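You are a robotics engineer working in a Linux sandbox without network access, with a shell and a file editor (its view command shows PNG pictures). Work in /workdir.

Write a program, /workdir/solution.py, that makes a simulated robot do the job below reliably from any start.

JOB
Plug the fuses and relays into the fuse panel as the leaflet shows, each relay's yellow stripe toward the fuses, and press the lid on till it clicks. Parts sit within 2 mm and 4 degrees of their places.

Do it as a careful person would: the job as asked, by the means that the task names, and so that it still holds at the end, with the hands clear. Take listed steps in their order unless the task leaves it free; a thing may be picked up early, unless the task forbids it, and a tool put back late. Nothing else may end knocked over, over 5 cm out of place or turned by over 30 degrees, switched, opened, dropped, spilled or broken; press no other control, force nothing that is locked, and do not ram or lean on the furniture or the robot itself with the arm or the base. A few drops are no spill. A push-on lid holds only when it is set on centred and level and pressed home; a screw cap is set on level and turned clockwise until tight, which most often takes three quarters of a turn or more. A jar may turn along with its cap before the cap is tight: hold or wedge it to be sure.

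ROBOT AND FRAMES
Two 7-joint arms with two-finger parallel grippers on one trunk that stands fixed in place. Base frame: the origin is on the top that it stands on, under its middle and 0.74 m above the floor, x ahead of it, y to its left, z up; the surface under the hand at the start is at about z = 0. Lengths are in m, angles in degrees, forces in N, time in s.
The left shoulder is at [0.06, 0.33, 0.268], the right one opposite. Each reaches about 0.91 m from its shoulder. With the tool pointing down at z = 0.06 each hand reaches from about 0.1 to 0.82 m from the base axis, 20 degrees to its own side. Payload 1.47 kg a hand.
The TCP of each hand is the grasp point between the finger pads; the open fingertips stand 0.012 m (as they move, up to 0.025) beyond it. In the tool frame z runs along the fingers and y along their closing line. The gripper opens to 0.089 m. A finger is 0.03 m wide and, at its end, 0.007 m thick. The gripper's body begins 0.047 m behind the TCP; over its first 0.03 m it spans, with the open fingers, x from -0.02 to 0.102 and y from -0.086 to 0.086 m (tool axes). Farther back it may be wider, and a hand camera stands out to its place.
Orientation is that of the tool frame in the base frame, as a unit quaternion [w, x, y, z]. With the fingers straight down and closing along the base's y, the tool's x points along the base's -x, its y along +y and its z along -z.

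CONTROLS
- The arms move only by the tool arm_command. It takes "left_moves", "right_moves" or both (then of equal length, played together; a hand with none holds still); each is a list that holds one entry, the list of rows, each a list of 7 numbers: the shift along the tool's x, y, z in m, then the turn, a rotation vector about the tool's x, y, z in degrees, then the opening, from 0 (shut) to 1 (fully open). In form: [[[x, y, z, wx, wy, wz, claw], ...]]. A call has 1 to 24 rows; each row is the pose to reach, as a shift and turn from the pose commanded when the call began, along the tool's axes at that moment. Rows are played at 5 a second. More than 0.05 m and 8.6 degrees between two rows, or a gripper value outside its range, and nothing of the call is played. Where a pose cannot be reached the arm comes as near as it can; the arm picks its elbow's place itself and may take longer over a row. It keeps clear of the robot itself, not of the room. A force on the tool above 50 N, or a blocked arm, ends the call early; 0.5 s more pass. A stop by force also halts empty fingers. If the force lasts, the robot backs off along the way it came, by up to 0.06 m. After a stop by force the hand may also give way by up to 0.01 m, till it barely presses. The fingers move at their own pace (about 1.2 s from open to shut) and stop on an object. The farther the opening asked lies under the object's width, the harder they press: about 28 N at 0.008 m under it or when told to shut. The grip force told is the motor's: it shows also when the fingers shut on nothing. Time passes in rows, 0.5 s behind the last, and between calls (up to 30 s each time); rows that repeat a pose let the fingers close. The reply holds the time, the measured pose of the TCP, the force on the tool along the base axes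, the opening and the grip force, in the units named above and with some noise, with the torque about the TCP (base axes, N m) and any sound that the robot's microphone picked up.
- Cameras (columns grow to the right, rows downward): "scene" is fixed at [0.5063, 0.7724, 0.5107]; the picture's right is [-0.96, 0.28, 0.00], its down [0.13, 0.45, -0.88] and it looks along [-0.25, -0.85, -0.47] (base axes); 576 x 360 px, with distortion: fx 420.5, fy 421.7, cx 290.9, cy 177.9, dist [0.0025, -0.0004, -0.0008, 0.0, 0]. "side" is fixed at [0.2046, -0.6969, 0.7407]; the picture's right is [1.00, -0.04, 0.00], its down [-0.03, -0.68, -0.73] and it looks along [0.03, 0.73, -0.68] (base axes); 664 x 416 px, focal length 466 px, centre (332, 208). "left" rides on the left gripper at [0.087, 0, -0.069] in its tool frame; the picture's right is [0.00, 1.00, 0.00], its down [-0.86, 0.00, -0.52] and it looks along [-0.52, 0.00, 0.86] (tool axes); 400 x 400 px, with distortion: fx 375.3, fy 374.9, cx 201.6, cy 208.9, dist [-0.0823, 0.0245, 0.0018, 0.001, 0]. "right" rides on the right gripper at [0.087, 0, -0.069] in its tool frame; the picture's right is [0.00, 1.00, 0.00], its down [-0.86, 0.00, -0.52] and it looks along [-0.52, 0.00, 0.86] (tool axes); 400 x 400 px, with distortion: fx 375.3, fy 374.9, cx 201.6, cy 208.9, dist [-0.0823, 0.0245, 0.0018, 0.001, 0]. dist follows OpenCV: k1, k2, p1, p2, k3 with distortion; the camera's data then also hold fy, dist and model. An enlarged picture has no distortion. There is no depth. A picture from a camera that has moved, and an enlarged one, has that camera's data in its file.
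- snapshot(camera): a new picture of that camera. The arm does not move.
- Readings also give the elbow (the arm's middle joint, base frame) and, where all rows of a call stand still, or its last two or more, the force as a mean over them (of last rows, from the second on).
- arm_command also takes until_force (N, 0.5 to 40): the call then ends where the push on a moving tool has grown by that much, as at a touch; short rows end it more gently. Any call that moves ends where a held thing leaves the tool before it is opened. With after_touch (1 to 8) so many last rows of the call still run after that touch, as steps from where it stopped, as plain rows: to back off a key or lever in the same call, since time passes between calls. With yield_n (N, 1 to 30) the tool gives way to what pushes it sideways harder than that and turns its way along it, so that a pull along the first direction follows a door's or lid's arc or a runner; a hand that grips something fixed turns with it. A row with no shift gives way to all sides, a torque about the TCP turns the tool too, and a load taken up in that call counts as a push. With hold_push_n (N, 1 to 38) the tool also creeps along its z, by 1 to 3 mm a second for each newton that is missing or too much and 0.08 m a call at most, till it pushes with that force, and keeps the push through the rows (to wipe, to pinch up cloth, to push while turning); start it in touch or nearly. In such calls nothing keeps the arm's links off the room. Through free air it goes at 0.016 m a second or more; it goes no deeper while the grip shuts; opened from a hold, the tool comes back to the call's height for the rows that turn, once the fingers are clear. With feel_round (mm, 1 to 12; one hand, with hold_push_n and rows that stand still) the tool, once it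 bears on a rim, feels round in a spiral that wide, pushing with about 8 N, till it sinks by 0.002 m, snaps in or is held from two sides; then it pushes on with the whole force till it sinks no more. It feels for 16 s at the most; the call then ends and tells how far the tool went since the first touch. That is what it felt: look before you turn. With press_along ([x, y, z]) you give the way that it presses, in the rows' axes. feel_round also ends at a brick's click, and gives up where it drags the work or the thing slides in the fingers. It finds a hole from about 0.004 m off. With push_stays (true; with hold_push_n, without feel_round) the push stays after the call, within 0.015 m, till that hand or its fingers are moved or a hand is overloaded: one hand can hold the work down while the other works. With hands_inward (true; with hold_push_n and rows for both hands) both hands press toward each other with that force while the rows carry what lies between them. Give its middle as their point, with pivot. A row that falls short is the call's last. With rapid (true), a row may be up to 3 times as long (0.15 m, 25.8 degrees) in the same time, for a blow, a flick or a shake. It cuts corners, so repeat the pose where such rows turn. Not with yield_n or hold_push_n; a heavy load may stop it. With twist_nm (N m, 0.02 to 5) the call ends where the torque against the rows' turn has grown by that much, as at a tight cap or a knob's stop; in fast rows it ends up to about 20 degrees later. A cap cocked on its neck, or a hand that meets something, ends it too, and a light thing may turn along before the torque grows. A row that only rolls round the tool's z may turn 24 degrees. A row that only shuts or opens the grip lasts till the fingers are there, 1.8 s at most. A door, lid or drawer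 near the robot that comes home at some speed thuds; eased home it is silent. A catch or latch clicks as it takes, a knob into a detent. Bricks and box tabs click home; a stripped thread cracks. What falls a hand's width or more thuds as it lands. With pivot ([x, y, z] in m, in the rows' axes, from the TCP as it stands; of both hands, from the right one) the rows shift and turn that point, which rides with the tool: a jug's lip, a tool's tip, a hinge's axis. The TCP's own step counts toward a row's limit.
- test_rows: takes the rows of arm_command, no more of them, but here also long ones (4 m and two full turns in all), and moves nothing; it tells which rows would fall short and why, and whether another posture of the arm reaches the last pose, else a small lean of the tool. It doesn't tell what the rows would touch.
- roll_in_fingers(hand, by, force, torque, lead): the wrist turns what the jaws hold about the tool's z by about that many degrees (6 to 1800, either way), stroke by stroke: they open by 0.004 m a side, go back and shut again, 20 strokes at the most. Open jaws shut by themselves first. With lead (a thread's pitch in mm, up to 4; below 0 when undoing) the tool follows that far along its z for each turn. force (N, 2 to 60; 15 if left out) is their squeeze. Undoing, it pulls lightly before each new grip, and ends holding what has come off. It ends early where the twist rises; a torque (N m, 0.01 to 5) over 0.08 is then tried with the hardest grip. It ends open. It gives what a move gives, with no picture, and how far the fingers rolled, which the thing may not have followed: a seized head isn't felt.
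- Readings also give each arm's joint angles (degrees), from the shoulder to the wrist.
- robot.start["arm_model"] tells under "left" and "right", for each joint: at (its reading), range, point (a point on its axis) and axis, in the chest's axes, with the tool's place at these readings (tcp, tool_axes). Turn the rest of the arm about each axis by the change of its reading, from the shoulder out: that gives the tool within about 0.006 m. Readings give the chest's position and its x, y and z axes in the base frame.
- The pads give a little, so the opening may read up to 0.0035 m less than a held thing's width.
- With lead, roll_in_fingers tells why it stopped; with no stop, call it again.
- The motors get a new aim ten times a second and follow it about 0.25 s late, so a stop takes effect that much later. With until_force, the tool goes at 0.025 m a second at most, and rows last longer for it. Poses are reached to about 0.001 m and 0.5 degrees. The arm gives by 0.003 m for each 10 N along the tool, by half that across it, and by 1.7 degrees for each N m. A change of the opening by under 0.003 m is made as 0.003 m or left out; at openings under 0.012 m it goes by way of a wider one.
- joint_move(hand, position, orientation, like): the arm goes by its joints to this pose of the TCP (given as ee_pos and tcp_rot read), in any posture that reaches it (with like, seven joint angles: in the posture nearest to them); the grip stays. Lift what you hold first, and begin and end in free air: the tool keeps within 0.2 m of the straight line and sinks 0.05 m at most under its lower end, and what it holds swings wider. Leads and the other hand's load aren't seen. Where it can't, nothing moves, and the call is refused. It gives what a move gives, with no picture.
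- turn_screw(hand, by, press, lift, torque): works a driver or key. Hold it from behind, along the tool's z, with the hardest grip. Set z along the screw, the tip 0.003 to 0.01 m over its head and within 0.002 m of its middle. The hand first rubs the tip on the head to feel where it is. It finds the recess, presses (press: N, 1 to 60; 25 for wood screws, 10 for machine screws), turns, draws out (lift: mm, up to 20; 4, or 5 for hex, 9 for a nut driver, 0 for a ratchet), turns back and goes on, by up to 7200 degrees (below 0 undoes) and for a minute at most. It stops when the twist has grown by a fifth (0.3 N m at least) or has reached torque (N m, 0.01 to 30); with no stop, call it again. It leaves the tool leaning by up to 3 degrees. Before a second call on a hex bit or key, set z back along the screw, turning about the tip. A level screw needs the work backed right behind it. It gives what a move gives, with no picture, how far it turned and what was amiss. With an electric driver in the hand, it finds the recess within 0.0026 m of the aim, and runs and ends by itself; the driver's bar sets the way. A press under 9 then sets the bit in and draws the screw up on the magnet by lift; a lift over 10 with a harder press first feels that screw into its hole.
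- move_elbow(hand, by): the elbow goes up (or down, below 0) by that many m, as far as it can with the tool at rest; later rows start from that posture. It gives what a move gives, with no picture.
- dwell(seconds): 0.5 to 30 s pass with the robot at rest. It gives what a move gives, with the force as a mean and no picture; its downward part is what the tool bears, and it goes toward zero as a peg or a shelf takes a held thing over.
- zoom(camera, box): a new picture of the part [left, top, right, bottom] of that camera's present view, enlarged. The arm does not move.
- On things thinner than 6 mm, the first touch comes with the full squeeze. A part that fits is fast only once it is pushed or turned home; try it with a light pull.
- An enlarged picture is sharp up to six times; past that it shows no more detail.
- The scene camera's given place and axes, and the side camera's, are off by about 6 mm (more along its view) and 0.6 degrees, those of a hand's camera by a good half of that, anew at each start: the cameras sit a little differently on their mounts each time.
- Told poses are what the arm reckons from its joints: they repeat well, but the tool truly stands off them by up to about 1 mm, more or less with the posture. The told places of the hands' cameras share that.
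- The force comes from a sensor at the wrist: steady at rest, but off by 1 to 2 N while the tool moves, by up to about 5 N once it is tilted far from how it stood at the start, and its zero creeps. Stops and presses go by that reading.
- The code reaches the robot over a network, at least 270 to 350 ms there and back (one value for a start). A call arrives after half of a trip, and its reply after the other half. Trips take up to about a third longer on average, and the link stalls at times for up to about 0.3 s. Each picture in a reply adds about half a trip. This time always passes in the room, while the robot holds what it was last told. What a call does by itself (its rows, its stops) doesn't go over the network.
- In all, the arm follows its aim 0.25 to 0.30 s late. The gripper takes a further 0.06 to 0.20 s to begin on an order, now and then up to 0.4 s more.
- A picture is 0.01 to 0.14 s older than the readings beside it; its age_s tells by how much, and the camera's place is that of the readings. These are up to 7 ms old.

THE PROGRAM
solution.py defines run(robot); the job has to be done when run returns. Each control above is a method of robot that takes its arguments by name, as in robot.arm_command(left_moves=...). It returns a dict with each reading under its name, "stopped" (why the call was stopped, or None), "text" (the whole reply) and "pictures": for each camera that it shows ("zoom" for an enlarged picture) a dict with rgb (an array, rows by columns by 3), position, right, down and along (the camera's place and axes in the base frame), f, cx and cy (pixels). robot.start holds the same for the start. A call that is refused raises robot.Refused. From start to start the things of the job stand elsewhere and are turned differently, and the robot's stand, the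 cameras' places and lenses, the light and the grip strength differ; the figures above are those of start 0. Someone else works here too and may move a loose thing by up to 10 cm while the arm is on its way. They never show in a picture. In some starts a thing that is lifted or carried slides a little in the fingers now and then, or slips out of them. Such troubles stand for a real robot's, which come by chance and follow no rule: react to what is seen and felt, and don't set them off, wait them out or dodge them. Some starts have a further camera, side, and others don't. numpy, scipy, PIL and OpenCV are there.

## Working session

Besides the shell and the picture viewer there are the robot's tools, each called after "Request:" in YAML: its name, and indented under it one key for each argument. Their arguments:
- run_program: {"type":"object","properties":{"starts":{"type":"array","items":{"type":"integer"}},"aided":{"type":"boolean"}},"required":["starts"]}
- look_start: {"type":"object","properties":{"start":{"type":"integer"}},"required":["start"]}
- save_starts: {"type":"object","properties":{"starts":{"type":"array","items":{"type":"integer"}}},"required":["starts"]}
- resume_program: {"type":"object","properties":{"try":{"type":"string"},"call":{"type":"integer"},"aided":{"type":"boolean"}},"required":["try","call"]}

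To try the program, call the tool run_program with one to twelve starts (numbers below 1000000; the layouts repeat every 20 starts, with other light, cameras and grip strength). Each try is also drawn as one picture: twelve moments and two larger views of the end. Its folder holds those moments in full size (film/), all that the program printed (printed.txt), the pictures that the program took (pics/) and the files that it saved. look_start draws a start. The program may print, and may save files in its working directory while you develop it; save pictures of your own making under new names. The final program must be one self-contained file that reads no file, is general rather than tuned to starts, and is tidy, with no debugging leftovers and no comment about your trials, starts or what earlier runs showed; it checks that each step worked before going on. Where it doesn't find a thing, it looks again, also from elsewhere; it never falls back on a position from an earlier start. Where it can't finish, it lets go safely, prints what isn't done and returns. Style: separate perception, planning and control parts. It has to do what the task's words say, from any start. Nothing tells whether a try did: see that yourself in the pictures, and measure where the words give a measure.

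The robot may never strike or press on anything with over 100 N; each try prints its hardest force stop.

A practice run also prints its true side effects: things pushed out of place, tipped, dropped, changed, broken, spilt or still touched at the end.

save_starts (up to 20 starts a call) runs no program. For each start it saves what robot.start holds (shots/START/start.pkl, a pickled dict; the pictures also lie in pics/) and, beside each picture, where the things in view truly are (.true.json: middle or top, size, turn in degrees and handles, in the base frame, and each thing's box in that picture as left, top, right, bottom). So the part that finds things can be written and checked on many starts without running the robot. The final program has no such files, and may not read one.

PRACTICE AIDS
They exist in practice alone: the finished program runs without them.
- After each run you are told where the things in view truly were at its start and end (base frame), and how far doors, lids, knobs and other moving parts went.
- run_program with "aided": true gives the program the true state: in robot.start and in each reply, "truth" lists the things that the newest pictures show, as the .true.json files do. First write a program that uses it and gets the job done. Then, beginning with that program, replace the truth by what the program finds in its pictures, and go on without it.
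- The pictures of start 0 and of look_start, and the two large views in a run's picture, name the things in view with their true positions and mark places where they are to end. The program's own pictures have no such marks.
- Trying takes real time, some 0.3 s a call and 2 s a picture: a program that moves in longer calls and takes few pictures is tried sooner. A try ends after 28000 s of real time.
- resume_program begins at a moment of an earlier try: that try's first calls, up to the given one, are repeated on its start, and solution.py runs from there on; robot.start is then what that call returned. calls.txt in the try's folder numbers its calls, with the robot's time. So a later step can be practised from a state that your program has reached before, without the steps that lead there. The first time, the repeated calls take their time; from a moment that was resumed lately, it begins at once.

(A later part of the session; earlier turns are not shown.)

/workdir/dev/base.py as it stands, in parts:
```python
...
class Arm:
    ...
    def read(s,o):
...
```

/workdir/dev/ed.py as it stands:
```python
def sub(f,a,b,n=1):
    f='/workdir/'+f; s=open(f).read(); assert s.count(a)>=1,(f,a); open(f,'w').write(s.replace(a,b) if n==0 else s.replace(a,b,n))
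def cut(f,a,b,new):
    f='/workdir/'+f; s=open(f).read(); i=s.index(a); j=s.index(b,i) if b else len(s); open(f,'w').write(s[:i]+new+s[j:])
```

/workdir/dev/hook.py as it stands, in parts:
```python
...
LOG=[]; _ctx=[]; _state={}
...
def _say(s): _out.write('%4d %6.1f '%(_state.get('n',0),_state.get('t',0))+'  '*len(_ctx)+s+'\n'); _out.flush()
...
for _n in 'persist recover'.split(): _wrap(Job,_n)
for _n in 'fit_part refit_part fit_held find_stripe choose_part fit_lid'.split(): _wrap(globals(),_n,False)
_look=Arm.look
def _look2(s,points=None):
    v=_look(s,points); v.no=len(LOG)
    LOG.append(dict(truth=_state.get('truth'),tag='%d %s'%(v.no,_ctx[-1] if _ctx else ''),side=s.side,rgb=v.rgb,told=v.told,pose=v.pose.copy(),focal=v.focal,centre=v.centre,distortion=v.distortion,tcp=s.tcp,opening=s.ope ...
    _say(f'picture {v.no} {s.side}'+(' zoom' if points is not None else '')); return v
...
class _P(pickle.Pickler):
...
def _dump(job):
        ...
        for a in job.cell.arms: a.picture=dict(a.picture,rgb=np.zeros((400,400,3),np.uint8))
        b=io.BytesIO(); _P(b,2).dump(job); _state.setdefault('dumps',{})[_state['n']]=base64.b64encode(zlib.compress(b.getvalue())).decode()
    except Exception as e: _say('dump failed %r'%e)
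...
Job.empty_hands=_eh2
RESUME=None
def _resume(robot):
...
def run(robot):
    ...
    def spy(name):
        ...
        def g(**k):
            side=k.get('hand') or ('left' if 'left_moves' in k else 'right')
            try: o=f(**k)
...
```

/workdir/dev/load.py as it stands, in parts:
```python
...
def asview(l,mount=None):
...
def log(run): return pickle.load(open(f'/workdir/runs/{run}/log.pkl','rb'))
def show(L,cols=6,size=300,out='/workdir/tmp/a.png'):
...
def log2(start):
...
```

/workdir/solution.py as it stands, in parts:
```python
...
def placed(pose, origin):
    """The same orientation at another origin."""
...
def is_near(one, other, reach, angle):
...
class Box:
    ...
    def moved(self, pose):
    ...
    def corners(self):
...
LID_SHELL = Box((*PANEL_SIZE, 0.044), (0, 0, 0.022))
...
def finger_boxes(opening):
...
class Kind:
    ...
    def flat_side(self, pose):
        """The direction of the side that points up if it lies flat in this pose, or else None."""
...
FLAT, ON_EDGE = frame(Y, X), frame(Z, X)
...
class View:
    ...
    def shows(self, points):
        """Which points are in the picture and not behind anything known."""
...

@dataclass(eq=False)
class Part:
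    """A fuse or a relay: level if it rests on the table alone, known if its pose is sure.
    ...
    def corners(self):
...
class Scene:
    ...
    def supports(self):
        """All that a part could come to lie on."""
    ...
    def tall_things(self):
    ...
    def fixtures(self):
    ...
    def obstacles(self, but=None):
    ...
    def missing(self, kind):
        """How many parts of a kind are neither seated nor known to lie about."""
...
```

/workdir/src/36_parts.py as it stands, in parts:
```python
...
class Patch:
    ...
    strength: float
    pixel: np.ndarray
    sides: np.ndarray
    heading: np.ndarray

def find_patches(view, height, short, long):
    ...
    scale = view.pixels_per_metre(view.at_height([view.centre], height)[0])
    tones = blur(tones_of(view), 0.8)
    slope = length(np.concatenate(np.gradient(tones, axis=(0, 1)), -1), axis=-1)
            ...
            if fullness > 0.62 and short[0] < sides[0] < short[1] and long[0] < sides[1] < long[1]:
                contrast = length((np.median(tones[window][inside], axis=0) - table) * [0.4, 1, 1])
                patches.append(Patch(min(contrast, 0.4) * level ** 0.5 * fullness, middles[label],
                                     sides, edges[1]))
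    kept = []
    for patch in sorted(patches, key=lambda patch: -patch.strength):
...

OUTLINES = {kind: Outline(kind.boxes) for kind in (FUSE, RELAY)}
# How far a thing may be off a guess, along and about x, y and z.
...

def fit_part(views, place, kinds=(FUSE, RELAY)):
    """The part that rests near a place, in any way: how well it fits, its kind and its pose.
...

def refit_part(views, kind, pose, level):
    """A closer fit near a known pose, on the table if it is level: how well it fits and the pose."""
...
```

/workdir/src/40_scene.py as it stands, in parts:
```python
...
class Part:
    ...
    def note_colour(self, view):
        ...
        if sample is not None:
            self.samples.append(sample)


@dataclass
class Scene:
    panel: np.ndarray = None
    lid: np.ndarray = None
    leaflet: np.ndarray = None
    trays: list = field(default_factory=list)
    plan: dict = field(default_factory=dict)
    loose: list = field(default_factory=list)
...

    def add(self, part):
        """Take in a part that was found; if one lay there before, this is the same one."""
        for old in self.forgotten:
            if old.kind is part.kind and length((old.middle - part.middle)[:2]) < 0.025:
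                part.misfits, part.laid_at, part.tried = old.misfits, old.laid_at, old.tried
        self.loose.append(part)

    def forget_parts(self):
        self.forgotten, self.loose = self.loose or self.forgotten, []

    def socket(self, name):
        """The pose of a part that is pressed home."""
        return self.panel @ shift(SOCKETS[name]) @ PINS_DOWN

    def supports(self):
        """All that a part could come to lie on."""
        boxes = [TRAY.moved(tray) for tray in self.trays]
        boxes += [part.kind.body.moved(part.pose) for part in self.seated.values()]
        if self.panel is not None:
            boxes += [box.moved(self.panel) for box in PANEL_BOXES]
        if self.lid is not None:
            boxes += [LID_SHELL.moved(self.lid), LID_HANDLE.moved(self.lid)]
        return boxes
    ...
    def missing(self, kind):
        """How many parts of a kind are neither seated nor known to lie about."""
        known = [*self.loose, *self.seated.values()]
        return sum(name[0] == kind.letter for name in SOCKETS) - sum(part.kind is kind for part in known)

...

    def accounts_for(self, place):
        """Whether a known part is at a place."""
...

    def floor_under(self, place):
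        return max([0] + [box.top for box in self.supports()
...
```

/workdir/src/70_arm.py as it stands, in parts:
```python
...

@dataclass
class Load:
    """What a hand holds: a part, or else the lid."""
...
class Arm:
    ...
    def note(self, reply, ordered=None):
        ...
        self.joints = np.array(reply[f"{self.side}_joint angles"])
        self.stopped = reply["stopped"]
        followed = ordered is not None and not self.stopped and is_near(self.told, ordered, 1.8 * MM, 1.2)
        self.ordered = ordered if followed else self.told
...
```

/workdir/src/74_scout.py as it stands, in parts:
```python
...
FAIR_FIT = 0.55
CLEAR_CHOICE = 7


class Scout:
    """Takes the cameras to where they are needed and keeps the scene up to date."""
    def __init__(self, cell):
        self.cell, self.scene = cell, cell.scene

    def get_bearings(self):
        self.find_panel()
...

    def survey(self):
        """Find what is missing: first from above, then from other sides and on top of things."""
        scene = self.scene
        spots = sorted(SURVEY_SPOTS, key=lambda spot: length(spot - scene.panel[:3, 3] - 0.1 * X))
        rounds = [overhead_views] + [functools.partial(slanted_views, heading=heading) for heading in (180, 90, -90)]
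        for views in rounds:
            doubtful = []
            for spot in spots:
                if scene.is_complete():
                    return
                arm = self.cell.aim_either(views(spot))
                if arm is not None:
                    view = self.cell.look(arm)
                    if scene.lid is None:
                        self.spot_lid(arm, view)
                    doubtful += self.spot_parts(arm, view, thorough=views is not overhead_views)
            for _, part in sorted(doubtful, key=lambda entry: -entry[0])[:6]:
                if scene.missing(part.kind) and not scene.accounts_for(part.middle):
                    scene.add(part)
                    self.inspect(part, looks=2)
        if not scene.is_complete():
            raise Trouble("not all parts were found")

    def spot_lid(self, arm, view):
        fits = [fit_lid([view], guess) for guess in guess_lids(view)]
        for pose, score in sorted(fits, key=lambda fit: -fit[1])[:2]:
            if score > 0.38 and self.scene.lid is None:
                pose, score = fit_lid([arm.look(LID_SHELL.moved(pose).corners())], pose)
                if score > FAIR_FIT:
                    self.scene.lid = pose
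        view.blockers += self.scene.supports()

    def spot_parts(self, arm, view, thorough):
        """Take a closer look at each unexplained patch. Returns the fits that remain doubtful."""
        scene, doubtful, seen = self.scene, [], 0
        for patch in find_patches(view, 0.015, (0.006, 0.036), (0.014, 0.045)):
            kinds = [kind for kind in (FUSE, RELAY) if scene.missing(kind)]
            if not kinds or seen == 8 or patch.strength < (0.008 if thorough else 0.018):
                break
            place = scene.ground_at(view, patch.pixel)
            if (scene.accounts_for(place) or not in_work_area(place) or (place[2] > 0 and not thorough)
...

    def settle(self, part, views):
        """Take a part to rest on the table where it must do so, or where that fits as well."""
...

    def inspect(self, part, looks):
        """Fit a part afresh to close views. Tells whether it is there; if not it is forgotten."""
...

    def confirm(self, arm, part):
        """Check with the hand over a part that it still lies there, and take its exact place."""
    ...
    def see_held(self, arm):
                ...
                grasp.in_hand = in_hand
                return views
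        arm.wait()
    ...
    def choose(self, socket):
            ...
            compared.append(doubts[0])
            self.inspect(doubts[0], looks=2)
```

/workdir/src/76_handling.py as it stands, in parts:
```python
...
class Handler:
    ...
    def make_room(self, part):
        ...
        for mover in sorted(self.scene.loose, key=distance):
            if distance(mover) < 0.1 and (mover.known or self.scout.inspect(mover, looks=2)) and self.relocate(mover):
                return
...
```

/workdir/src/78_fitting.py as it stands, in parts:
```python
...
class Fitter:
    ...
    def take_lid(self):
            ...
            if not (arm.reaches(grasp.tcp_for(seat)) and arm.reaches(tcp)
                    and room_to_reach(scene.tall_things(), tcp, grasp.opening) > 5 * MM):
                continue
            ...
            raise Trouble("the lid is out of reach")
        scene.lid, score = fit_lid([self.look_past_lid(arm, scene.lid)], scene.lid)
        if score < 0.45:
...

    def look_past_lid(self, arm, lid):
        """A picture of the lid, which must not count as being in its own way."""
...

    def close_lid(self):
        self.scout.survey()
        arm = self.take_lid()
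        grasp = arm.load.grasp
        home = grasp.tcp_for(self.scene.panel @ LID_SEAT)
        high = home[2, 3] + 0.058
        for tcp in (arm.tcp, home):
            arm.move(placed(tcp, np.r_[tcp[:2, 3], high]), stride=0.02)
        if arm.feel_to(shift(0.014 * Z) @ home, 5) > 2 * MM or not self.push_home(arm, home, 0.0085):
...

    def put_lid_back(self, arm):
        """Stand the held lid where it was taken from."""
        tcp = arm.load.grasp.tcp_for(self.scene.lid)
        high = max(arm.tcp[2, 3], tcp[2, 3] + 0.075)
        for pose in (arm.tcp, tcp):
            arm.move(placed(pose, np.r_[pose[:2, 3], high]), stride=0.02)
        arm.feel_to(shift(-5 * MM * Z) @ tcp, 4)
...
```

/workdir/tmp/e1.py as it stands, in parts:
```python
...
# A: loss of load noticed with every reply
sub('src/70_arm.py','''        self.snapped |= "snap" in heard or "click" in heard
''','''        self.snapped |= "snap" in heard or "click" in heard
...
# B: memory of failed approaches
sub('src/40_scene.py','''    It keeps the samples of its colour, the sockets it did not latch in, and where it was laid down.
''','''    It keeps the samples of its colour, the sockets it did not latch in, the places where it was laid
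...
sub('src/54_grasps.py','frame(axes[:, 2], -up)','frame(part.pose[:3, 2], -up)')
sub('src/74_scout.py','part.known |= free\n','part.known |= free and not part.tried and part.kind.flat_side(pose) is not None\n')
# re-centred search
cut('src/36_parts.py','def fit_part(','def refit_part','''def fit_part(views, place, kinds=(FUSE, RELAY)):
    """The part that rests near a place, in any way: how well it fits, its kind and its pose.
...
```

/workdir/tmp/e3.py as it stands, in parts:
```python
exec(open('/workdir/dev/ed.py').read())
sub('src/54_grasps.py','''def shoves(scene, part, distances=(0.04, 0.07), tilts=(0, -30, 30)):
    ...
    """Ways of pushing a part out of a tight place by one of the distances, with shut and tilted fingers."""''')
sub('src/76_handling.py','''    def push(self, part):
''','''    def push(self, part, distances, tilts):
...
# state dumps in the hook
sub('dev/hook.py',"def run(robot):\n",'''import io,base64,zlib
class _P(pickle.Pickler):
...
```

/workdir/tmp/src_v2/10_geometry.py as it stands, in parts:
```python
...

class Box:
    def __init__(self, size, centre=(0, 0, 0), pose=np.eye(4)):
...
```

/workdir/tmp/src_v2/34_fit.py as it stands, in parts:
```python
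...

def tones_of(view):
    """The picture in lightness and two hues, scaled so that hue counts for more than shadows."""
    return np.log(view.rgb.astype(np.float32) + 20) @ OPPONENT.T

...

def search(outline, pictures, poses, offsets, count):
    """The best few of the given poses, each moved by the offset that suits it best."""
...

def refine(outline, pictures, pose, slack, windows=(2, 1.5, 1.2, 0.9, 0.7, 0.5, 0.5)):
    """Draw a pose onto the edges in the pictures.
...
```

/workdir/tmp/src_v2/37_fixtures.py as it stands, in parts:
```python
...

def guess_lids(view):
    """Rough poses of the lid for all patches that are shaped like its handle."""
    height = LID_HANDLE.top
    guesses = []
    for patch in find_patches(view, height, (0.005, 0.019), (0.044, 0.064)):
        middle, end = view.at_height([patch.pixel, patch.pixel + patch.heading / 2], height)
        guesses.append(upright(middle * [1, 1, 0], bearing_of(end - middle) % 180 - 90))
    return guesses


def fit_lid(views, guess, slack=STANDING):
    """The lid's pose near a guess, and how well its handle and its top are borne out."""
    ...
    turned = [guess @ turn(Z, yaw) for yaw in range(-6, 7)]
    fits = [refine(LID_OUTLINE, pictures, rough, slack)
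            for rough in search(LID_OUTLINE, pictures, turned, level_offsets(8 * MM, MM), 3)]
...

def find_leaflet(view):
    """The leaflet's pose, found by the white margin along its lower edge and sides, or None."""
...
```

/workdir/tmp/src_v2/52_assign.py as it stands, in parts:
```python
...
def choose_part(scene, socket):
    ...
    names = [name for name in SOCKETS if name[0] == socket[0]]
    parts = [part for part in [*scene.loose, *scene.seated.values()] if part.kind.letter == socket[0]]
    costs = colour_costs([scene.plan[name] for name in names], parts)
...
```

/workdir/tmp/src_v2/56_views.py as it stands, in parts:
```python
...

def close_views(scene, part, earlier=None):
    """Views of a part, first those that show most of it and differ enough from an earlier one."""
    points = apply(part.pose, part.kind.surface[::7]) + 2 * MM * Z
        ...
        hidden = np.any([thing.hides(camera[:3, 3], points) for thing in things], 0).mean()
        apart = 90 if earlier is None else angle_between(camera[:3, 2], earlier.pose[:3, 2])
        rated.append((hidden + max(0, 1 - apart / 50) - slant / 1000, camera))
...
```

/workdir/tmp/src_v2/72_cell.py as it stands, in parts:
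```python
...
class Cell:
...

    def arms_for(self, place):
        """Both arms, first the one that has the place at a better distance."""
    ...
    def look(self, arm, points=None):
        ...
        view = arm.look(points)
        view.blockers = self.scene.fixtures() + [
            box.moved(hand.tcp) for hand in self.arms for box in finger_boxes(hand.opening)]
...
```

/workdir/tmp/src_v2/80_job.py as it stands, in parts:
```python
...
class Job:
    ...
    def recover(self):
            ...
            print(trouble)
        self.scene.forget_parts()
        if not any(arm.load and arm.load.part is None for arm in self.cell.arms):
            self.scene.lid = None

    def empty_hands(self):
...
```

View /workdir/tmp/a.png

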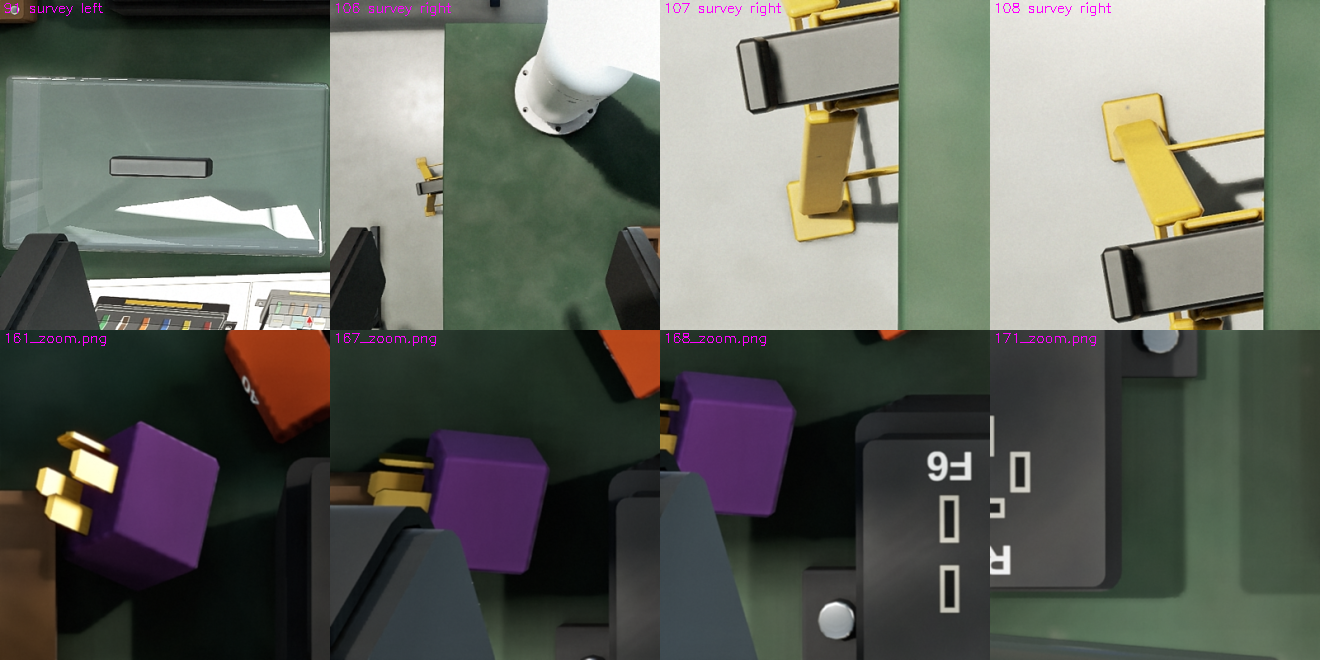

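```bash
cd /workdir && cat > tmp/e4.py <<'E'
exec(open('/workdir/dev/ed.py').read())
cut('src/34_fit.py','def search(','def refine(','''def search(outline, pictures, poses, offsets, count, reach=1.2 * MM):
    """The best few of the given poses, each moved by the offset that suits it best."""
    evidence = [picture.evidence(reach) for picture in pictures]
    found = []
    for pose in poses:
        scores = np.zeros(len(offsets))
        for picture, maps in zip(pictures, evidence):
            view = picture.view
            points, tangents, _, weights = outline.turned_to(view, pose)
            pixels = view.project(points)
            along = view.project(points + MM * tangents) - pixels
            bins = np.round(np.arctan2(along[:, 1], along[:, 0]) / np.pi * DIRECTIONS).astype(int)
            middle = points.mean(0)
            moves = view.project(middle + offsets) - view.project(middle)
            cells, steps = (np.round(values).astype(int) @ [1, view.size[0]] for values in (pixels, moves))
            cells += bins % DIRECTIONS * view.size.prod()
            shares = weights * view.frames(points, -view.size[0] / 10) / weights.sum()
            scores += maps.take(cells + steps[:, None], mode="clip") @ shares
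        found.append((scores.max(), shift(offsets[scores.argmax()]) @ pose))
    return [pose for _, pose in sorted(found, key=lambda entry: -entry[0])[:count]]


''')
sub('src/10_geometry.py','''class Box:''','''def all_turns(span, pitch=13):
    """Orientations about a pitch apart, for a thing that looks the same when rolled by the span."""
    count = round(4 * np.pi / np.radians(pitch) ** 2)
    return [turn(Z, 137.508 * k) @ turn(Y, np.degrees(np.arccos(1 - (2 * k + 1) / count))) @ turn(Z, roll)
            for k in range(count) for roll in range(0, span, pitch)]


class Box:''')
cut('src/36_parts.py','def fit_part(','def refit_part','''def best_fit(kind, pictures, roughs, slack, supports):
    """The best of some rough poses once they are refined: how well it fits, the kind and the pose."""
    poses = [refine(OUTLINES[kind], pictures, rough @ turn(Z, roll), slack)
             for rough in roughs for roll in range(0, 360 if kind is RELAY else 1, 90)]
    return max(((rate_part(kind, pictures, pose) - oddness(kind, pose, supports, len(pictures)), kind, pose)
                for pose in poses), key=lambda fit: fit[0])


def oddness(kind, pose, supports, views):
    """How much it speaks against a pose that the part would be inside something, or on nothing."""
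    points = apply(pose, kind.surface)
    gap = clearance(supports, points, points[:, 2].min())
    return max(0, abs(gap) - (4 * MM if views > 1 else 8 * MM)) / 0.02


def fit_part(views, place, supports):
    """The part that rests level near a place: how well it fits, its kind and its pose.

    A fit at the rim of the searched area is searched round once more.
    """
    pictures = [EdgePicture(view, place) for view in views]
    offsets = level_offsets(0.016, 2 * MM, (0, 4 * MM))
    slack = LOOSE if len(views) > 1 else LOOSE * [1, 1, 1, 0.5, 0.5, 0.5]
    fits = []
    for _ in range(2):
        for kind in (FUSE, RELAY):
            poses = [kind.resting(rest, place, yaw) for rest, span in kind.rests for yaw in range(0, span, 10)]
            fits.append(best_fit(kind, pictures, search(OUTLINES[kind], pictures, poses, offsets, 4), slack, supports))
        score, kind, pose = max(fits, key=lambda fit: fit[0])
        off = (apply(pose, kind.middle) - place) * [1, 1, 0]
        if score < 0.45 or abs(off).max() < 0.012:
            break
        place = place + off
    return score, kind, pose


def fit_tumbled(views, place, kind, supports):
    """A part that has come to lie near a place in any way at all: how well it fits, its kind and its pose."""
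    middles = place * [1, 1, 0] + level_offsets(0.021, 3 * MM, np.arange(0.005, 0.09, 3 * MM))
    gaps = np.min([middles[:, 2], *(thing.distance(middles) for thing in supports)], 0)
    middles = middles[(gaps > kind.body.half.min() - 3 * MM) & (gaps < length(kind.body.half) + 3 * MM)]
    if not len(middles):
        return 0, kind, shift(place)
    centre = middles.mean(0)
    pictures = [EdgePicture(view, centre) for view in views]
    poses = [shift(centre) @ turned @ shift(-kind.middle) for turned in all_turns(90 if kind is RELAY else 180)]
    roughs = search(OUTLINES[kind], pictures, poses, middles - centre, 24, reach=1.5 * MM)
    return best_fit(kind, pictures, roughs, LOOSE, supports)


''')
E
python3 tmp/e4.py; grep -n "search(" src/*.py | grep -v "def "; cat > tmp/t45.py <<'E'
exec(open('/workdir/dev/load.py').read())
for s in (54,64):
    D=pickle.load(open(f'/workdir/tmp/lid{s}.pkl','rb')); V=[asview(l) for l in D['log']]
    for k,v in enumerate(V):
        P=find_patches(v,LID_HANDLE.top,(0.005,0.026),(0.044,0.074))
        print(s,k,[(round(p.strength,3),np.round(p.pixel).astype(int).tolist(),np.round(p.sides*1000).astype(int).tolist()) for p in P])
D=log2('017_start54'); L=[l for l in D['log'] if l['rgb'].shape[0]==400 and 'survey' in l['tag']]
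G={}
for l in L: G.setdefault((l['side'],tuple(np.round(l['pose'][:2,3]/0.02))),[]).append(l)
I=[]
for k,g in G.items():
    g=[l for l in g if l['focal'][0]<400]
    if len(g)>1:
        a,b=asview(g[0]),asview(g[1]); d=length(blur(tones_of(a)-tones_of(b),1.5),axis=-1); print(k,gap_between(a.pose,b.pose),np.percentile(d,[50,90,99]))
        I+=[g[1],(cv2.cvtColor(np.clip(d*600,0,255).astype(np.uint8),cv2.COLOR_GRAY2RGB),'diff')]
show(I[:8],cols=4,size=300)
E
python3 tmp/t45.py
```

```text
src/36_parts.py:91:            fits.append(best_fit(kind, pictures, search(OUTLINES[kind], pictures, poses, offsets, 4), slack, supports))
src/36_parts.py:110:    roughs = search(OUTLINES[kind], pictures, poses, middles - centre, 24, reach=1.5 * MM)
src/36_parts.py:122:            [pose, *search(OUTLINES[kind], pictures, turned, level_offsets(8 * MM, MM), 2)]]
src/36_parts.py:134:                [tcp @ in_hand, *search(OUTLINES[kind], pictures, turned, offsets, 3)]]
src/37_fixtures.py:12:    rough = search(TRAY_OUTLINE, pictures, [guess], level_offsets(0.02, 2 * MM), 1)[0]
src/37_fixtures.py:31:            for rough in search(LID_OUTLINE, pictures, turned, level_offsets(8 * MM, MM), 3)]
54 0 [(np.float64(0.107), [207, 254], [6, 57]), (np.float64(0.043), [10, 294], [18, 63]), (np.float64(0.027), [280, 376], [24, 61])]
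54 1 [(np.float64(0.09), [208, 267], [10, 56]), (np.float64(0.055), [16, 308], [7, 54]), (np.float64(0.011), [262, 151], [17, 44])]
54 2 [(np.float64(0.102), [240, 304], [6, 58]), (np.float64(0.051), [152, 227], [6, 51]), (np.float64(0.011), [9, 295], [16, 53])]
54 3 [(np.float64(0.111), [167, 306], [6, 66]), (np.float64(0.055), [251, 218], [6, 51]), (np.float64(0.009), [387, 326], [15, 68])]
54 4 [(np.float64(0.025), [17, 13], [25, 45]), (np.float64(0.023), [196, 172], [12, 65]), (np.float64(0.022), [98, 5], [14, 70]), (np.float64(0.011), [9, 295], [16, 53])]
64 0 [(np.float64(0.06), [193, 241], [17, 61]), (np.float64(0.019), [258, 194], [22, 65]), (np.float64(0.006), [206, 260], [16, 59]), (np.float64(0.006), [239, 241], [10, 47])]
64 1 [(np.float64(0.081), [192, 254], [17, 56]), (np.float64(0.011), [248, 264], [13, 60]), (np.float64(0.005), [147, 224], [6, 58]), (np.float64(0.005), [134, 252], [17, 59])]
64 2 [(np.float64(0.102), [165, 215], [17, 59]), (np.float64(0.09), [240, 306], [6, 57]), (np.float64(0.062), [388, 300], [7, 55]), (np.float64(0.036), [2, 114], [7, 45]), (np.float64(0.009), [181, 286], [22, 49]), (np.float64(0.007), [143, 182], [13, 53])]
64 3 [(np.float64(0.043), [232, 230], [8, 52]), (np.float64(0.03), [146, 70], [8, 53]), (np.float64(0.023), [389, 304], [15, 59]), (np.float64(0.009), [235, 167], [14, 67]), (np.float64(0.008), [222, 130], [6, 69])]
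64 4 [(np.float64(0.07), [210, 192], [14, 63]), (np.float64(0.061), [387, 300], [7, 56]), (np.float64(0.051), [352, 378], [21, 54]), (np.float64(0.038), [168, 389], [25, 63]), (np.float64(0.014), [117, 173], [5, 60]), (np.float64(0.012), [81, 392], [21, 54])]
('right', (np.float64(22.0), np.float64(-5.0))) (np.float64(0.00111203030487673), np.float64(0.5061852878111653)) [0.025 0.124 0.37 ]
('right', (np.float64(22.0), np.float64(-18.0))) (np.float64(0.0003562689225334507), np.float64(0.36855711213657455)) [0.037 0.082 0.313]
('right', (np.float64(9.0), np.float64(-5.0))) (np.float64(0.0005392688936518567), np.float64(0.09873816931611333)) [0.009 0.05  0.362]
('left', (np.float64(22.0), np.float64(5.0))) (np.float64(0.0012020814502489339), np.float64(0.13387841977697024)) [0.043 0.058 0.273]
('left', (np.float64(9.0), np.float64(5.0))) (np.float64(0.00035174877114340725), np.float64(0.20886932742744815)) [0.037 0.06  0.204]
('right', (np.float64(9.0), np.float64(-21.0))) (np.float64(0.0003430148126929119), np.float64(0.32095307107971816)) [0.023 0.049 0.215]
```

View /workdir/tmp/a.png

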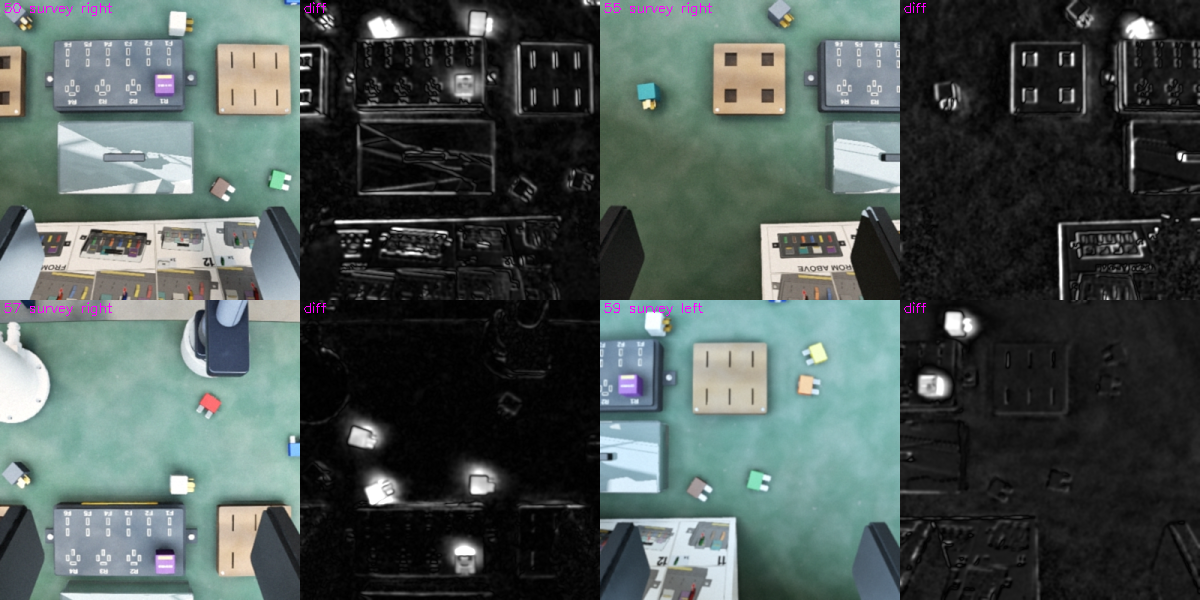

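```bash
cd /workdir && cat > tmp/e5.py <<'E'
exec(open('/workdir/dev/ed.py').read())
sub('src/34_fit.py','''def tones_of(view):
    """The picture in lightness and two hues, scaled so that hue counts for more than shadows."""
    return np.log(view.rgb.astype(np.float32) + 20) @ OPPONENT.T''','''def tones_of(rgb):
    """Colours as lightness and two hues, scaled so that hue counts for more than shadows."""
    return np.log(rgb.astype(np.float32) + 20) @ OPPONENT.T''')
sub('src/34_fit.py','tones_of(view)','tones_of(view.rgb)',0)
sub('src/36_parts.py','tones_of(view)','tones_of(view.rgb)',0)
sub('src/36_parts.py','''    pixel: np.ndarray
    sides: np.ndarray
''','''    pixel: np.ndarray
    tone: np.ndarray
''')
sub('src/36_parts.py','''                contrast = length((np.median(tones[window][inside], axis=0) - table) * [0.4, 1, 1])
                patches.append(Patch(min(contrast, 0.4) * level ** 0.5 * fullness, middles[label],
                                     sides, edges[1]))
''','''                tone = np.median(tones[window][inside], axis=0)
                contrast = min(length((tone - table) * [0.4, 1, 1]), 0.4)
                patches.append(Patch(contrast * level ** 0.5 * fullness, middles[label], tone, edges[1]))
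''')
sub('src/36_parts.py','''OUTLINES = {''','''def changes(view, before):
    """Which pixels differ from an earlier view from the same place, thin lines aside."""
    pixels = grid(*map(np.arange, view.size)).transpose(1, 0, 2)
    points = view.at_height(pixels.reshape(-1, 2), 0.02).reshape(*pixels.shape[:2], 3)
    apart = blur(tones_of(view.rgb) - tones_of(before.sample(points)), 1)
    apart -= np.median(apart, axis=(0, 1))
    return cv2.morphologyEx(length(apart, axis=-1), cv2.MORPH_OPEN, np.ones((5, 5))) > 0.1


OUTLINES = {''')
# scene
sub('src/40_scene.py','''class Scene:
    panel: np.ndarray = None
    lid: np.ndarray = None
''','''class Scene:
    """Where things are. Parts are forgotten after trouble, until they are found again."""
    panel: np.ndarray = None
    lid: np.ndarray = None
    lid_stand: np.ndarray = None
''')
cut('src/40_scene.py','    def add(self, part):','    def socket(','''    def add(self, part):
        """Take in a part that was found; if one lay there before, this is the same one."""
        old = self.forgotten_near(part, 0.025)
        if old is not None:
            self.forgotten.remove(old)
            part.misfits, part.laid_at, part.tried = old.misfits, old.laid_at, old.tried
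        self.loose.append(part)

    def forgotten_near(self, part, reach):
        return next((old for old in reversed(self.forgotten)
                     if old.kind is part.kind and length((old.middle - part.middle)[:2]) < reach), None)

    def forget(self, parts):
        self.forgotten += parts
        self.loose = [part for part in self.loose if part not in parts]

    def is_expected(self, part):
        """Whether one look will do for a part: nothing went wrong yet, or it lies where one did before."""
        old = self.forgotten_near(part, 8 * MM)
        return not self.forgotten or (old is not None and old.known and not old.tried)

''')
cut('src/40_scene.py','    def accounts_for(','    def floor_under','''    def parts(self):
        return [*self.loose, *self.seated.values()]

    def accounts_for(self, part):
        """Whether a part that was seen is one that is known already."""
        return any(other is not part and length(other.middle - part.middle) < 0.015 for other in self.parts())

    def explains(self, place, tone):
        """Whether a known part of about this colour is at a place."""
        return any(length((part.middle - place)[:2]) < 0.022 and part.may_look(tone) for part in self.parts())

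''')
sub('src/40_scene.py','''        known = [*self.loose, *self.seated.values()]
        return sum(name[0] == kind.letter for name in SOCKETS) - sum(part.kind is kind for part in known)''','''        return sum(name[0] == kind.letter for name in SOCKETS) - sum(part.kind is kind for part in self.parts())''')
sub('src/52_assign.py','[*scene.loose, *scene.seated.values()]','scene.parts()')
sub('src/40_scene.py','''            self.samples.append(sample)
''','''            self.samples.append(sample)

    def may_look(self, tone):
        return not self.samples or any(length((tones_of(rgb) - tone)[1:]) < 0.15 for rgb, _ in self.samples)
''')
sub('src/80_job.py','self.scene.forget_parts()','self.scene.forget(self.scene.loose)')
# lid
cut('src/37_fixtures.py','def guess_lids','def fit_lid','''def guess_lids(view):
    """Rough poses of a lid that stands on the table, for all patches that are shaped like its handle."""
    height = LID_HANDLE.top
    guesses = []
    for patch in find_patches(view, height, (0.005, 0.022), (0.044, 0.070)):
        middle, end = view.at_height([patch.pixel, patch.pixel + patch.heading / 2], height)
        guesses.append(upright(middle * [1, 1, 0], bearing_of(end - middle) % 180 - 90))
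    return guesses


''')
sub('src/37_fixtures.py','def fit_lid(views, guess, slack=STANDING):','def fit_lid(views, guess):')
sub('src/37_fixtures.py','refine(LID_OUTLINE, pictures, rough, slack)','refine(LID_OUTLINE, pictures, rough, STANDING)')
sub('src/37_fixtures.py','def find_leaflet(','''def fit_leaning_lid(views, handle, yaw):
    """The pose of a lid that leans on something, and how well it is borne out.

    Its handle is sought along the first view's line of sight to a point, its tilt then by its top.
    """
    def tilted(pose, *ranges):
        return [pose @ about(grip, turn(Z, a) @ turn(Y, b) @ turn(X, c)) for a, b, c in itertools.product(*ranges)]

    grip = LID_HANDLE.pose[:3, 3]
    pictures = [EdgePicture(view, handle) for view in views]
    sight = (views[0].eye - handle) / (views[0].eye - handle)[2]
    poses = [pose for height in np.arange(0.05, 0.125, 0.012)
             for pose in tilted(upright(handle + (height - handle[2]) * sight - grip, yaw),
                                range(-8, 9, 4), range(-45, 46, 15), (-10, 0, 10))]
    fits = []
    for rough in search(HANDLE_OUTLINE, pictures, poses, level_offsets(0.01, 2 * MM, np.arange(-6, 7, 2) * MM), 4):
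        poses = tilted(refine(HANDLE_OUTLINE, pictures, rough, LOOSE), (-2, 0, 2), range(-16, 17, 2), (-3, 0, 3))
        rough = search(LID_OUTLINE, pictures, poses, level_offsets(2 * MM, MM, (-2 * MM, 0, 2 * MM)), 1)[0]
        fits.append(refine(LID_OUTLINE, pictures, rough, LOOSE))
    scores = [np.mean([agreement(LID_OUTLINE, picture, fit)[0] for picture in pictures]) for fit in fits]
    return fits[np.argmax(scores)], max(scores)


def find_leaflet(''')
E
python3 tmp/e5.py; grep -n "tones_of\|\.sides" src/*.py | cut -c1-120; cat > tmp/t45.py <<'E'
exec(open('/workdir/dev/load.py').read())
for s in (54,64):
    D=pickle.load(open(f'/workdir/tmp/lid{s}.pkl','rb')); V=[asview(l) for l in D['log']]
    print([ (t['centre'],t['yaw'],t['tilt']) for t in D['log'][0]['truth'] if 'lid' in t['name']])
    for g in guess_lids(V[0])[:2]:
      print('level',round(fit_lid([V[0]],g)[1],2))
      for ids in ((0,2),(0,3),(0,2,3)):
        t=time.time(); p,sc=fit_leaning_lid([V[i] for i in ids],apply(g,LID_HANDLE.top*Z),yaw_of(g))
        print(s,ids,round(sc,2),apply(p,0.0305*Z),np.round(p[:3,2],2),round(angle_between(p[:3,2],Z),1),round(bearing_of(p[:3,1]),1),round(time.time()-t))
E
python3 tmp/t45.py
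```

```text
src/22_kinds.py:35:        sides = (pose[:3, :3] @ side for side in self.sides_up())
src/34_fit.py:9:def tones_of(rgb):
src/34_fit.py:20:        tones = blur(tones_of(view.rgb), max(0.7, 0.25 * self.per_mm))
src/36_parts.py:18:    tones = blur(tones_of(view.rgb), 0.8)
src/36_parts.py:49:    apart = blur(tones_of(view.rgb) - tones_of(before.sample(points)), 1)
src/40_scene.py:38:        return not self.samples or any(length((tones_of(rgb) - tone)[1:]) < 0.15 for rgb, _ in self.s
src/54_grasps.py:167:    for side, limit in itertools.product(kind.sides_up(), (60, 45, 30)):
[([0.392, -0.144, 0.056], -90.0, 34)]
level 0.25
54 (0, 2) 0.41 [ 0.392 -0.143  0.054] [0.57 0.   0.82] 34.6 89.6 2
54 (0, 3) 0.44 [ 0.392 -0.144  0.054] [0.57 0.   0.82] 34.4 89.8 2
54 (0, 2, 3) 0.43 [ 0.392 -0.144  0.055] [0.57 0.   0.82] 34.6 89.7 3
level 0.09
54 (0, 2) 0.15 [ 0.467 -0.385  0.02 ] [-0.01  0.33  0.95] 19.0 152.5 2
54 (0, 3) 0.15 [ 0.466 -0.383  0.022] [0.03 0.3  0.95] 17.6 151.4 2
54 (0, 2, 3) 0.1 [ 0.467 -0.383  0.025] [-0.02  0.33  0.94] 19.6 152.8 3
[([0.374, -0.059, 0.056], -96.0, 34)]
level 0.26
64 (0, 2) 0.52 [ 0.374 -0.06   0.058] [ 0.56 -0.06  0.83] 34.3 83.4 2
64 (0, 3) 0.54 [ 0.374 -0.06   0.053] [ 0.56 -0.06  0.83] 34.1 83.6 2
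64 (0, 2, 3) 0.54 [ 0.374 -0.059  0.055] [ 0.56 -0.07  0.83] 34.3 83.5 3
level 0.21
64 (0, 2) 0.2 [0.351 0.014 0.059] [-0.9   0.04  0.43] 64.3 86.2 2
64 (0, 3) 0.23 [0.331 0.016 0.037] [-0.13  0.13  0.98] 10.5 85.8 2
64 (0, 2, 3) 0.19 [0.33  0.017 0.035] [-0.07  0.15  0.99] 9.4 86.4 3
```

```bash
cd /workdir && cat > tmp/e6.py <<'E'
exec(open('/workdir/dev/ed.py').read())
cut('src/74_scout.py','    def survey(self):','    def settle(','''    def survey(self):
        """Find what is missing: first from above, then from other sides.

        The first views from above are kept, to tell later on where something has changed.
        """
        scene = self.scene
        spots = sorted(SURVEY_SPOTS, key=lambda spot: length(spot - scene.panel[:3, 3] - 0.1 * X))
        rounds = [overhead_views] + [functools.partial(slanted_views, heading=heading) for heading in (180, 90, -90)]
        for views in rounds:
            doubtful = []
            for number, spot in enumerate(spots):
                if self.cell.time() > PATIENCE:
                    raise Trouble("it has taken too long")
                if scene.is_complete() and len(self.first_views) == len(spots):
                    return
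                arm = self.cell.aim_either(views(spot))
                view = arm and self.cell.look(arm)
                first = self.first_views.setdefault(number, view)
                if view is not None:
                    handles = self.spot_lid(arm, view) if scene.lid is None else []
                    doubtful += self.spot_parts(arm, view, first, thorough=views is not overhead_views)
                    if scene.lid is None and scene.lid_stand is not None:
                        self.spot_leaning_lid(view, handles)
            self.clear_up(doubtful)
        if not scene.is_complete():
            raise Trouble("not all parts were found" if scene.lid is not None else "the lid was not found")

    def spot_lid(self, arm, view):
        """Look for the lid standing on the table. Returns the guesses, the likeliest first."""
        fits = sorted((fit_lid([view], guess) for guess in guess_lids(view)), key=lambda fit: -fit[1])
        for pose, score in fits[:2]:
            if score > 0.38 and self.scene.lid is None:
                pose, score = fit_lid([arm.look(LID_SHELL.moved(pose).corners())], pose)
                if score > FAIR_FIT:
                    self.scene.lid = self.scene.lid_stand = pose
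        view.blockers += self.scene.supports()
        return [pose for pose, _ in fits]

    def spot_leaning_lid(self, view, guesses):
        """Look from both ends at what may be the handle of a lid that has come down on the panel."""
        for guess in [guess for guess in guesses if length(guess[:2, 3] - self.scene.panel[:2, 3]) < 0.2][:2]:
            handle = apply(guess, LID_HANDLE.top * Z)
            views = []
            for heading in (90, -90):
                arm = self.cell.aim_either(slanted_views(handle, yaw_of(guess) + heading))
                if arm is not None:
                    views.append(self.look_at_lid(arm, around(handle, 0.13)))
            pose, score = fit_leaning_lid(views, view.eye, guess) if len(views) == 2 else (None, 0)
            if score > 0.4:
                self.scene.lid = pose
                return

    def look_at_lid(self, arm, points):
        """A picture of the lid, which must not count as being in its own way."""
        view = arm.look(points)
        view.blockers = self.cell.fingers()
        return view

    def spot_parts(self, arm, view, first, thorough):
        """Take a closer look at each unexplained patch. Returns the doubtful ones and their promise."""
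        scene, doubtful, seen = self.scene, [], 0
        patches = find_patches(view, 0.015, (0.006, 0.036), (0.014, 0.045))
        fresh = changed_patches(patches, view, first)
        for patch in sorted(patches, key=lambda patch: patch not in fresh):
            if seen == 8 or not (scene.missing(FUSE) or scene.missing(RELAY)):
                break
            place = scene.ground_at(view, patch.pixel)
            likely = patch in fresh or (patch.strength > 0.018 and place[2] == 0)
            if (not (likely or thorough and patch.strength > 0.008) or scene.explains(place, patch.tone)
                    or not in_work_area(place) or not view.frames(place + 0.02 * Z, 25)
                    or not view.shows((place + 0.02 * Z)[None])[0]):
                continue
            seen += 1
            close = self.cell.look(arm, around(place + 0.01 * Z, 0.036))
            score, kind, pose = fit_part([close], place, scene.fixtures())
            part = Part(kind, pose)
            if score > SURE_FIT and scene.accounts_for(part):
                continue
            if score > SURE_FIT and scene.missing(kind) and scene.is_expected(part):
                scene.add(part)
                self.settle(part, [close])
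            elif score > 0.45 or patch in fresh:
                part.pose = pose if score > SURE_FIT else kind.resting(FLAT, place, 0)
                doubtful.append((score + 0.5 * (patch in fresh), part))
        return doubtful

    def clear_up(self, doubtful):
        """Inspect the most promising of the doubtful finds, each place once."""
        scene, inspected = self.scene, []
        for _, part in sorted(doubtful, key=lambda entry: -entry[0]):
            if len(inspected) == 6 or not (scene.missing(FUSE) or scene.missing(RELAY)):
                return
            if not scene.accounts_for(part) and all(length((part.middle - place)[:2]) > 0.02 for place in inspected):
                inspected.append(part.middle)
                scene.add(part)
                self.inspect(part)

''')
cut('src/74_scout.py','    def inspect(self, part, looks):','    def confirm(','''    def inspect(self, part):
        """Fit a part afresh to two or three close views. Tells whether it is there; if not it is forgotten."""
        scene, views, score = self.scene, [], 0
        place = part.middle * [1, 1, 0] + Z * scene.floor_under(part.middle)
        kinds = [kind for kind in (FUSE, RELAY) if scene.missing(kind) + (kind is part.kind) > 0]
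        for _ in range(3):
            arm = self.cell.aim_either(close_views(scene, part, views))
            if arm is not None:
                views.append(self.cell.look(arm, around(part.middle, 0.042)))
            if len(views) > 1:
                score, kind, pose = fit_anyhow(views, place, kinds, scene.obstacles(but=part))
                if not 0.45 < score < SURE_FIT:
                    break
        if score > FAIR_FIT + 0.08 and kind in kinds:
            part.kind, part.pose = kind, pose
            if not scene.accounts_for(part):
                self.settle(part, views)
                return True
        part.known = False
        scene.forget([part])
        return False

''')
sub('src/74_scout.py','self.inspect(doubts[0], looks=2)','self.inspect(doubts[0])')
sub('src/76_handling.py','self.scout.inspect(mover, looks=2)','self.scout.inspect(mover)')
sub('src/74_scout.py','''        self.cell, self.scene = cell, cell.scene
''','''        self.cell, self.scene = cell, cell.scene
        self.first_views = {}
''')
sub('src/74_scout.py','CLEAR_CHOICE = 7\n','CLEAR_CHOICE = 7\n# After so many seconds the program stops looking for things.\nPATIENCE = 6000\n')
sub('src/70_arm.py','''        self.stopped = reply["stopped"]
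''','''        self.time, self.stopped = reply["time_s"], reply["stopped"]
''')
sub('src/72_cell.py','''    def arms_for(''','''    def time(self):
        return max(arm.time for arm in self.arms)

    def fingers(self):
        return [box.moved(arm.tcp) for arm in self.arms for box in finger_boxes(arm.opening)]

    def arms_for(''')
cut('src/72_cell.py','        view.blockers = self.scene.fixtures() + [','        return view','        view.blockers = self.scene.fixtures() + self.fingers()\n')
sub('src/36_parts.py','@dataclass\nclass Patch','@dataclass(eq=False)\nclass Patch')
cut('src/36_parts.py','def changes(view','OUTLINES = {','''def changed_patches(patches, view, before):
    """The patches that differ from an earlier view, if that was taken from the same place."""
    if before is None or not is_near(view.pose, before.pose, 0.01, 2):
        return []
    pixels = grid(*map(np.arange, view.size)).transpose(1, 0, 2)
    points = view.at_height(pixels.reshape(-1, 2), 0.02).reshape(*pixels.shape[:2], 3)
    apart = blur(tones_of(view.rgb) - tones_of(before.sample(points)), 1)
    apart = length(apart - np.median(apart, axis=(0, 1)), axis=-1)
    apart = cv2.morphologyEx(apart, cv2.MORPH_OPEN, np.ones((5, 5)))
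    return [patch for patch in patches if apart[round(patch.pixel[1]), round(patch.pixel[0])] > 0.1]


''')
sub('src/36_parts.py','def refit_part(','''def fit_anyhow(views, place, kinds, supports):
    """A part near a place: resting level if that fits very well, else in whatever way fits best."""
    fits = [fit_part(views, place, supports)]
    if fits[0][0] < 0.78:
        fits += [fit_tumbled(views, place, kind, supports) for kind in kinds]
    return max(fits, key=lambda fit: fit[0])


def refit_part(''')
sub('src/56_views.py','''def close_views(scene, part, earlier=None):
    """Views of a part, first those that show most of it and differ enough from an earlier one."""''','''def close_views(scene, part, earlier):
    """Views of a part, first those that show most of it and differ enough from the earlier ones."""''')
sub('src/56_views.py','90 if earlier is None else angle_between(camera[:3, 2], earlier.pose[:3, 2])','min((angle_between(camera[:3, 2], view.pose[:3, 2]) for view in earlier), default=90)')
sub('src/37_fixtures.py','def fit_leaning_lid(views, handle, yaw):','def fit_leaning_lid(views, eye, guess):')
sub('src/37_fixtures.py',"Its handle is sought along the first view's line of sight to a point, its tilt then by its top.","Its handle is sought on the line from an eye to that of a guess; its top then tells the tilt.")
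sub('src/37_fixtures.py','    grip = LID_HANDLE.pose[:3, 3]\n','    grip, handle, yaw = LID_HANDLE.pose[:3, 3], apply(guess, LID_HANDLE.top * Z), yaw_of(guess)\n')
sub('src/37_fixtures.py','(views[0].eye - handle) / (views[0].eye - handle)[2]','(eye - handle) / (eye - handle)[2]')
cut('src/78_fitting.py','    def look_past_lid(','        grasp = arm.load.grasp\n        home','''    def close_lid(self):
        """Press the lid on. One that leans on something is first stood on the table again."""
        self.scout.survey()
        if self.scene.lid is not self.scene.lid_stand:
            self.put_lid_back(self.take_lid())
            self.scout.survey()
        arm = self.take_lid()
''')
sub('src/78_fitting.py','self.look_past_lid(arm, scene.lid)','self.scout.look_at_lid(arm, LID_SHELL.moved(scene.lid).corners())')
sub('src/78_fitting.py','        scene.lid, score = fit_lid([self.scout.look_at_lid(arm, LID_SHELL.moved(scene.lid).corners())], scene.lid)\n','        view = self.scout.look_at_lid(arm, LID_SHELL.moved(scene.lid).corners())\n        scene.lid, score = fit_lid([view], scene.lid)\n')
sub('src/78_fitting.py','room_to_reach(scene.tall_things(), tcp','room_to_reach(replace(scene, lid=None).fixtures(), tcp')
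cut('src/78_fitting.py','    def put_lid_back(','        for pose in (arm.tcp, tcp)','''    def put_lid_back(self, arm):
        """Stand the held lid where it last stood on the table."""
        self.scene.lid = None
        tcp = arm.load.grasp.tcp_for(self.scene.lid_stand)
        high = max(arm.tcp[2, 3] + 0.04, tcp[2, 3] + 0.085)
''')
sub('src/80_job.py','''        if not any(arm.load and arm.load.part is None for arm in self.cell.arms):
            self.scene.lid = None
''','''        self.scene.lid = None
''')
sub('dev/hook.py',"'fit_part refit_part fit_held find_stripe choose_part fit_lid'","'fit_part fit_tumbled refit_part fit_held find_stripe choose_part fit_lid fit_leaning_lid'")
sub('dev/hook.py',"            side=k.get('hand')","            if _state.get('n',0)>MAXCALLS or time.time()-_T0>MAXREAL: raise SystemError('dev limit')\n            side=k.get('hand')")
sub('dev/hook.py',"RESUME=None","RESUME=None; MAXCALLS=1500; MAXREAL=2400; _T0=time.time()")
sub('dev/hook.py',"        b=io.BytesIO(); _P(b,2)","        b=io.BytesIO(); _P(b,4)")
sub('dev/hook.py',"ctx=list(_ctx),","ctx=list(_ctx),n=_state.get('n'),")
E
python3 tmp/e6.py
cat > dev/scatter.py <<'E'
# seat some relays, scatter the rest over the fixtures, then find and clear each
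def _truth_parts(): 
    return [t for t in _state['alltruth'].values()]
def _scatter(job):
    cell,sc,scout,H=job.cell,job.scene,job.scout,job.handler
    for arm in cell.arms: cell.park(arm)
    scout.get_bearings()
    r=np.random.default_rng(int(abs(sc.panel[:2,3]).sum()*1e7))
    for name in list(SOCKETS)[:r.integers(1,4)]: job.persist(name)
    scout.survey(); drops=0
    for part in list(sc.loose):
        try:
            arm=H.pick(part,giving_grasps(sc,part)) or H.pick(part,[g for g in shifting_grasps(sc,part) if g.cost<3.6])
            if arm is None: continue
            sc.loose.remove(part)
            p=sc.panel[:3,3]*[1,1,0]+[r.uniform(-0.06,0.12),r.uniform(-0.24,0.24),r.uniform(0.14,0.18)]
            arm.move(placed(arm.tcp,p)@turn(Y,r.uniform(-15,15))@turn(X,r.uniform(-15,15)))
            arm.grip(arm.opening+0.025); arm.load=None; drops+=1; arm.draw_back()
        except Trouble as t: print('scatter',t); job.empty_hands()
    print('drops',drops); job.recover(); _dump(job); _say('SCATTERED')
    _clear(job)
def _clear(job):
    cell,sc,scout,H=job.cell,job.scene,job.scout,job.handler
    for attempt in range(5):
        try:
            job.empty_hands()
            try: scout.survey()
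            except Trouble as t: print(t,sc.missing(FUSE),sc.missing(RELAY))
            if attempt==0: print('found',[(p.kind.letter,*np.round(p.middle*1000).astype(int).tolist()) for p in sc.loose])
            for _ in range(16):
                hard=[p for p in sc.loose if not p.known or p.corners()[:,2].min()>0.005 or p.kind.flat_side(p.pose) is None or not giving_grasps(sc,p)]
                if not hard: print('cleared; missing',sc.missing(FUSE),sc.missing(RELAY)); return
                p=max(hard,key=lambda p:p.middle[2])
                if not p.known: scout.inspect(p)
                else: H.make_room(p)
            print('still',len(hard)); return
        except Trouble as t: print('clear',t); job.recover()
Job.do=_scatter
_ins=Scout.inspect
def _ins2(s,part):
    n=len(LOG); rec=dict(obst=[(b.half*2,b.pose) for b in s.scene.obstacles(but=part) if isinstance(b,Box)],middle=part.middle,floor=s.scene.floor_under(part.middle))
    ok=_ins(s,part); rec.update(ok=ok,views=list(range(n,len(LOG))),pose=part.pose,kind=part.kind.name)
    if len(LOG)>n: LOG[n]['rec']=rec
    return ok
Scout.inspect=_ins2
MAXCALLS=1100
E
./mk.sh dev/hook.py dev/scatter.py; python3 -m pyflakes solution.py 2>/dev/null | head
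```

```text
2555 solution.py
```

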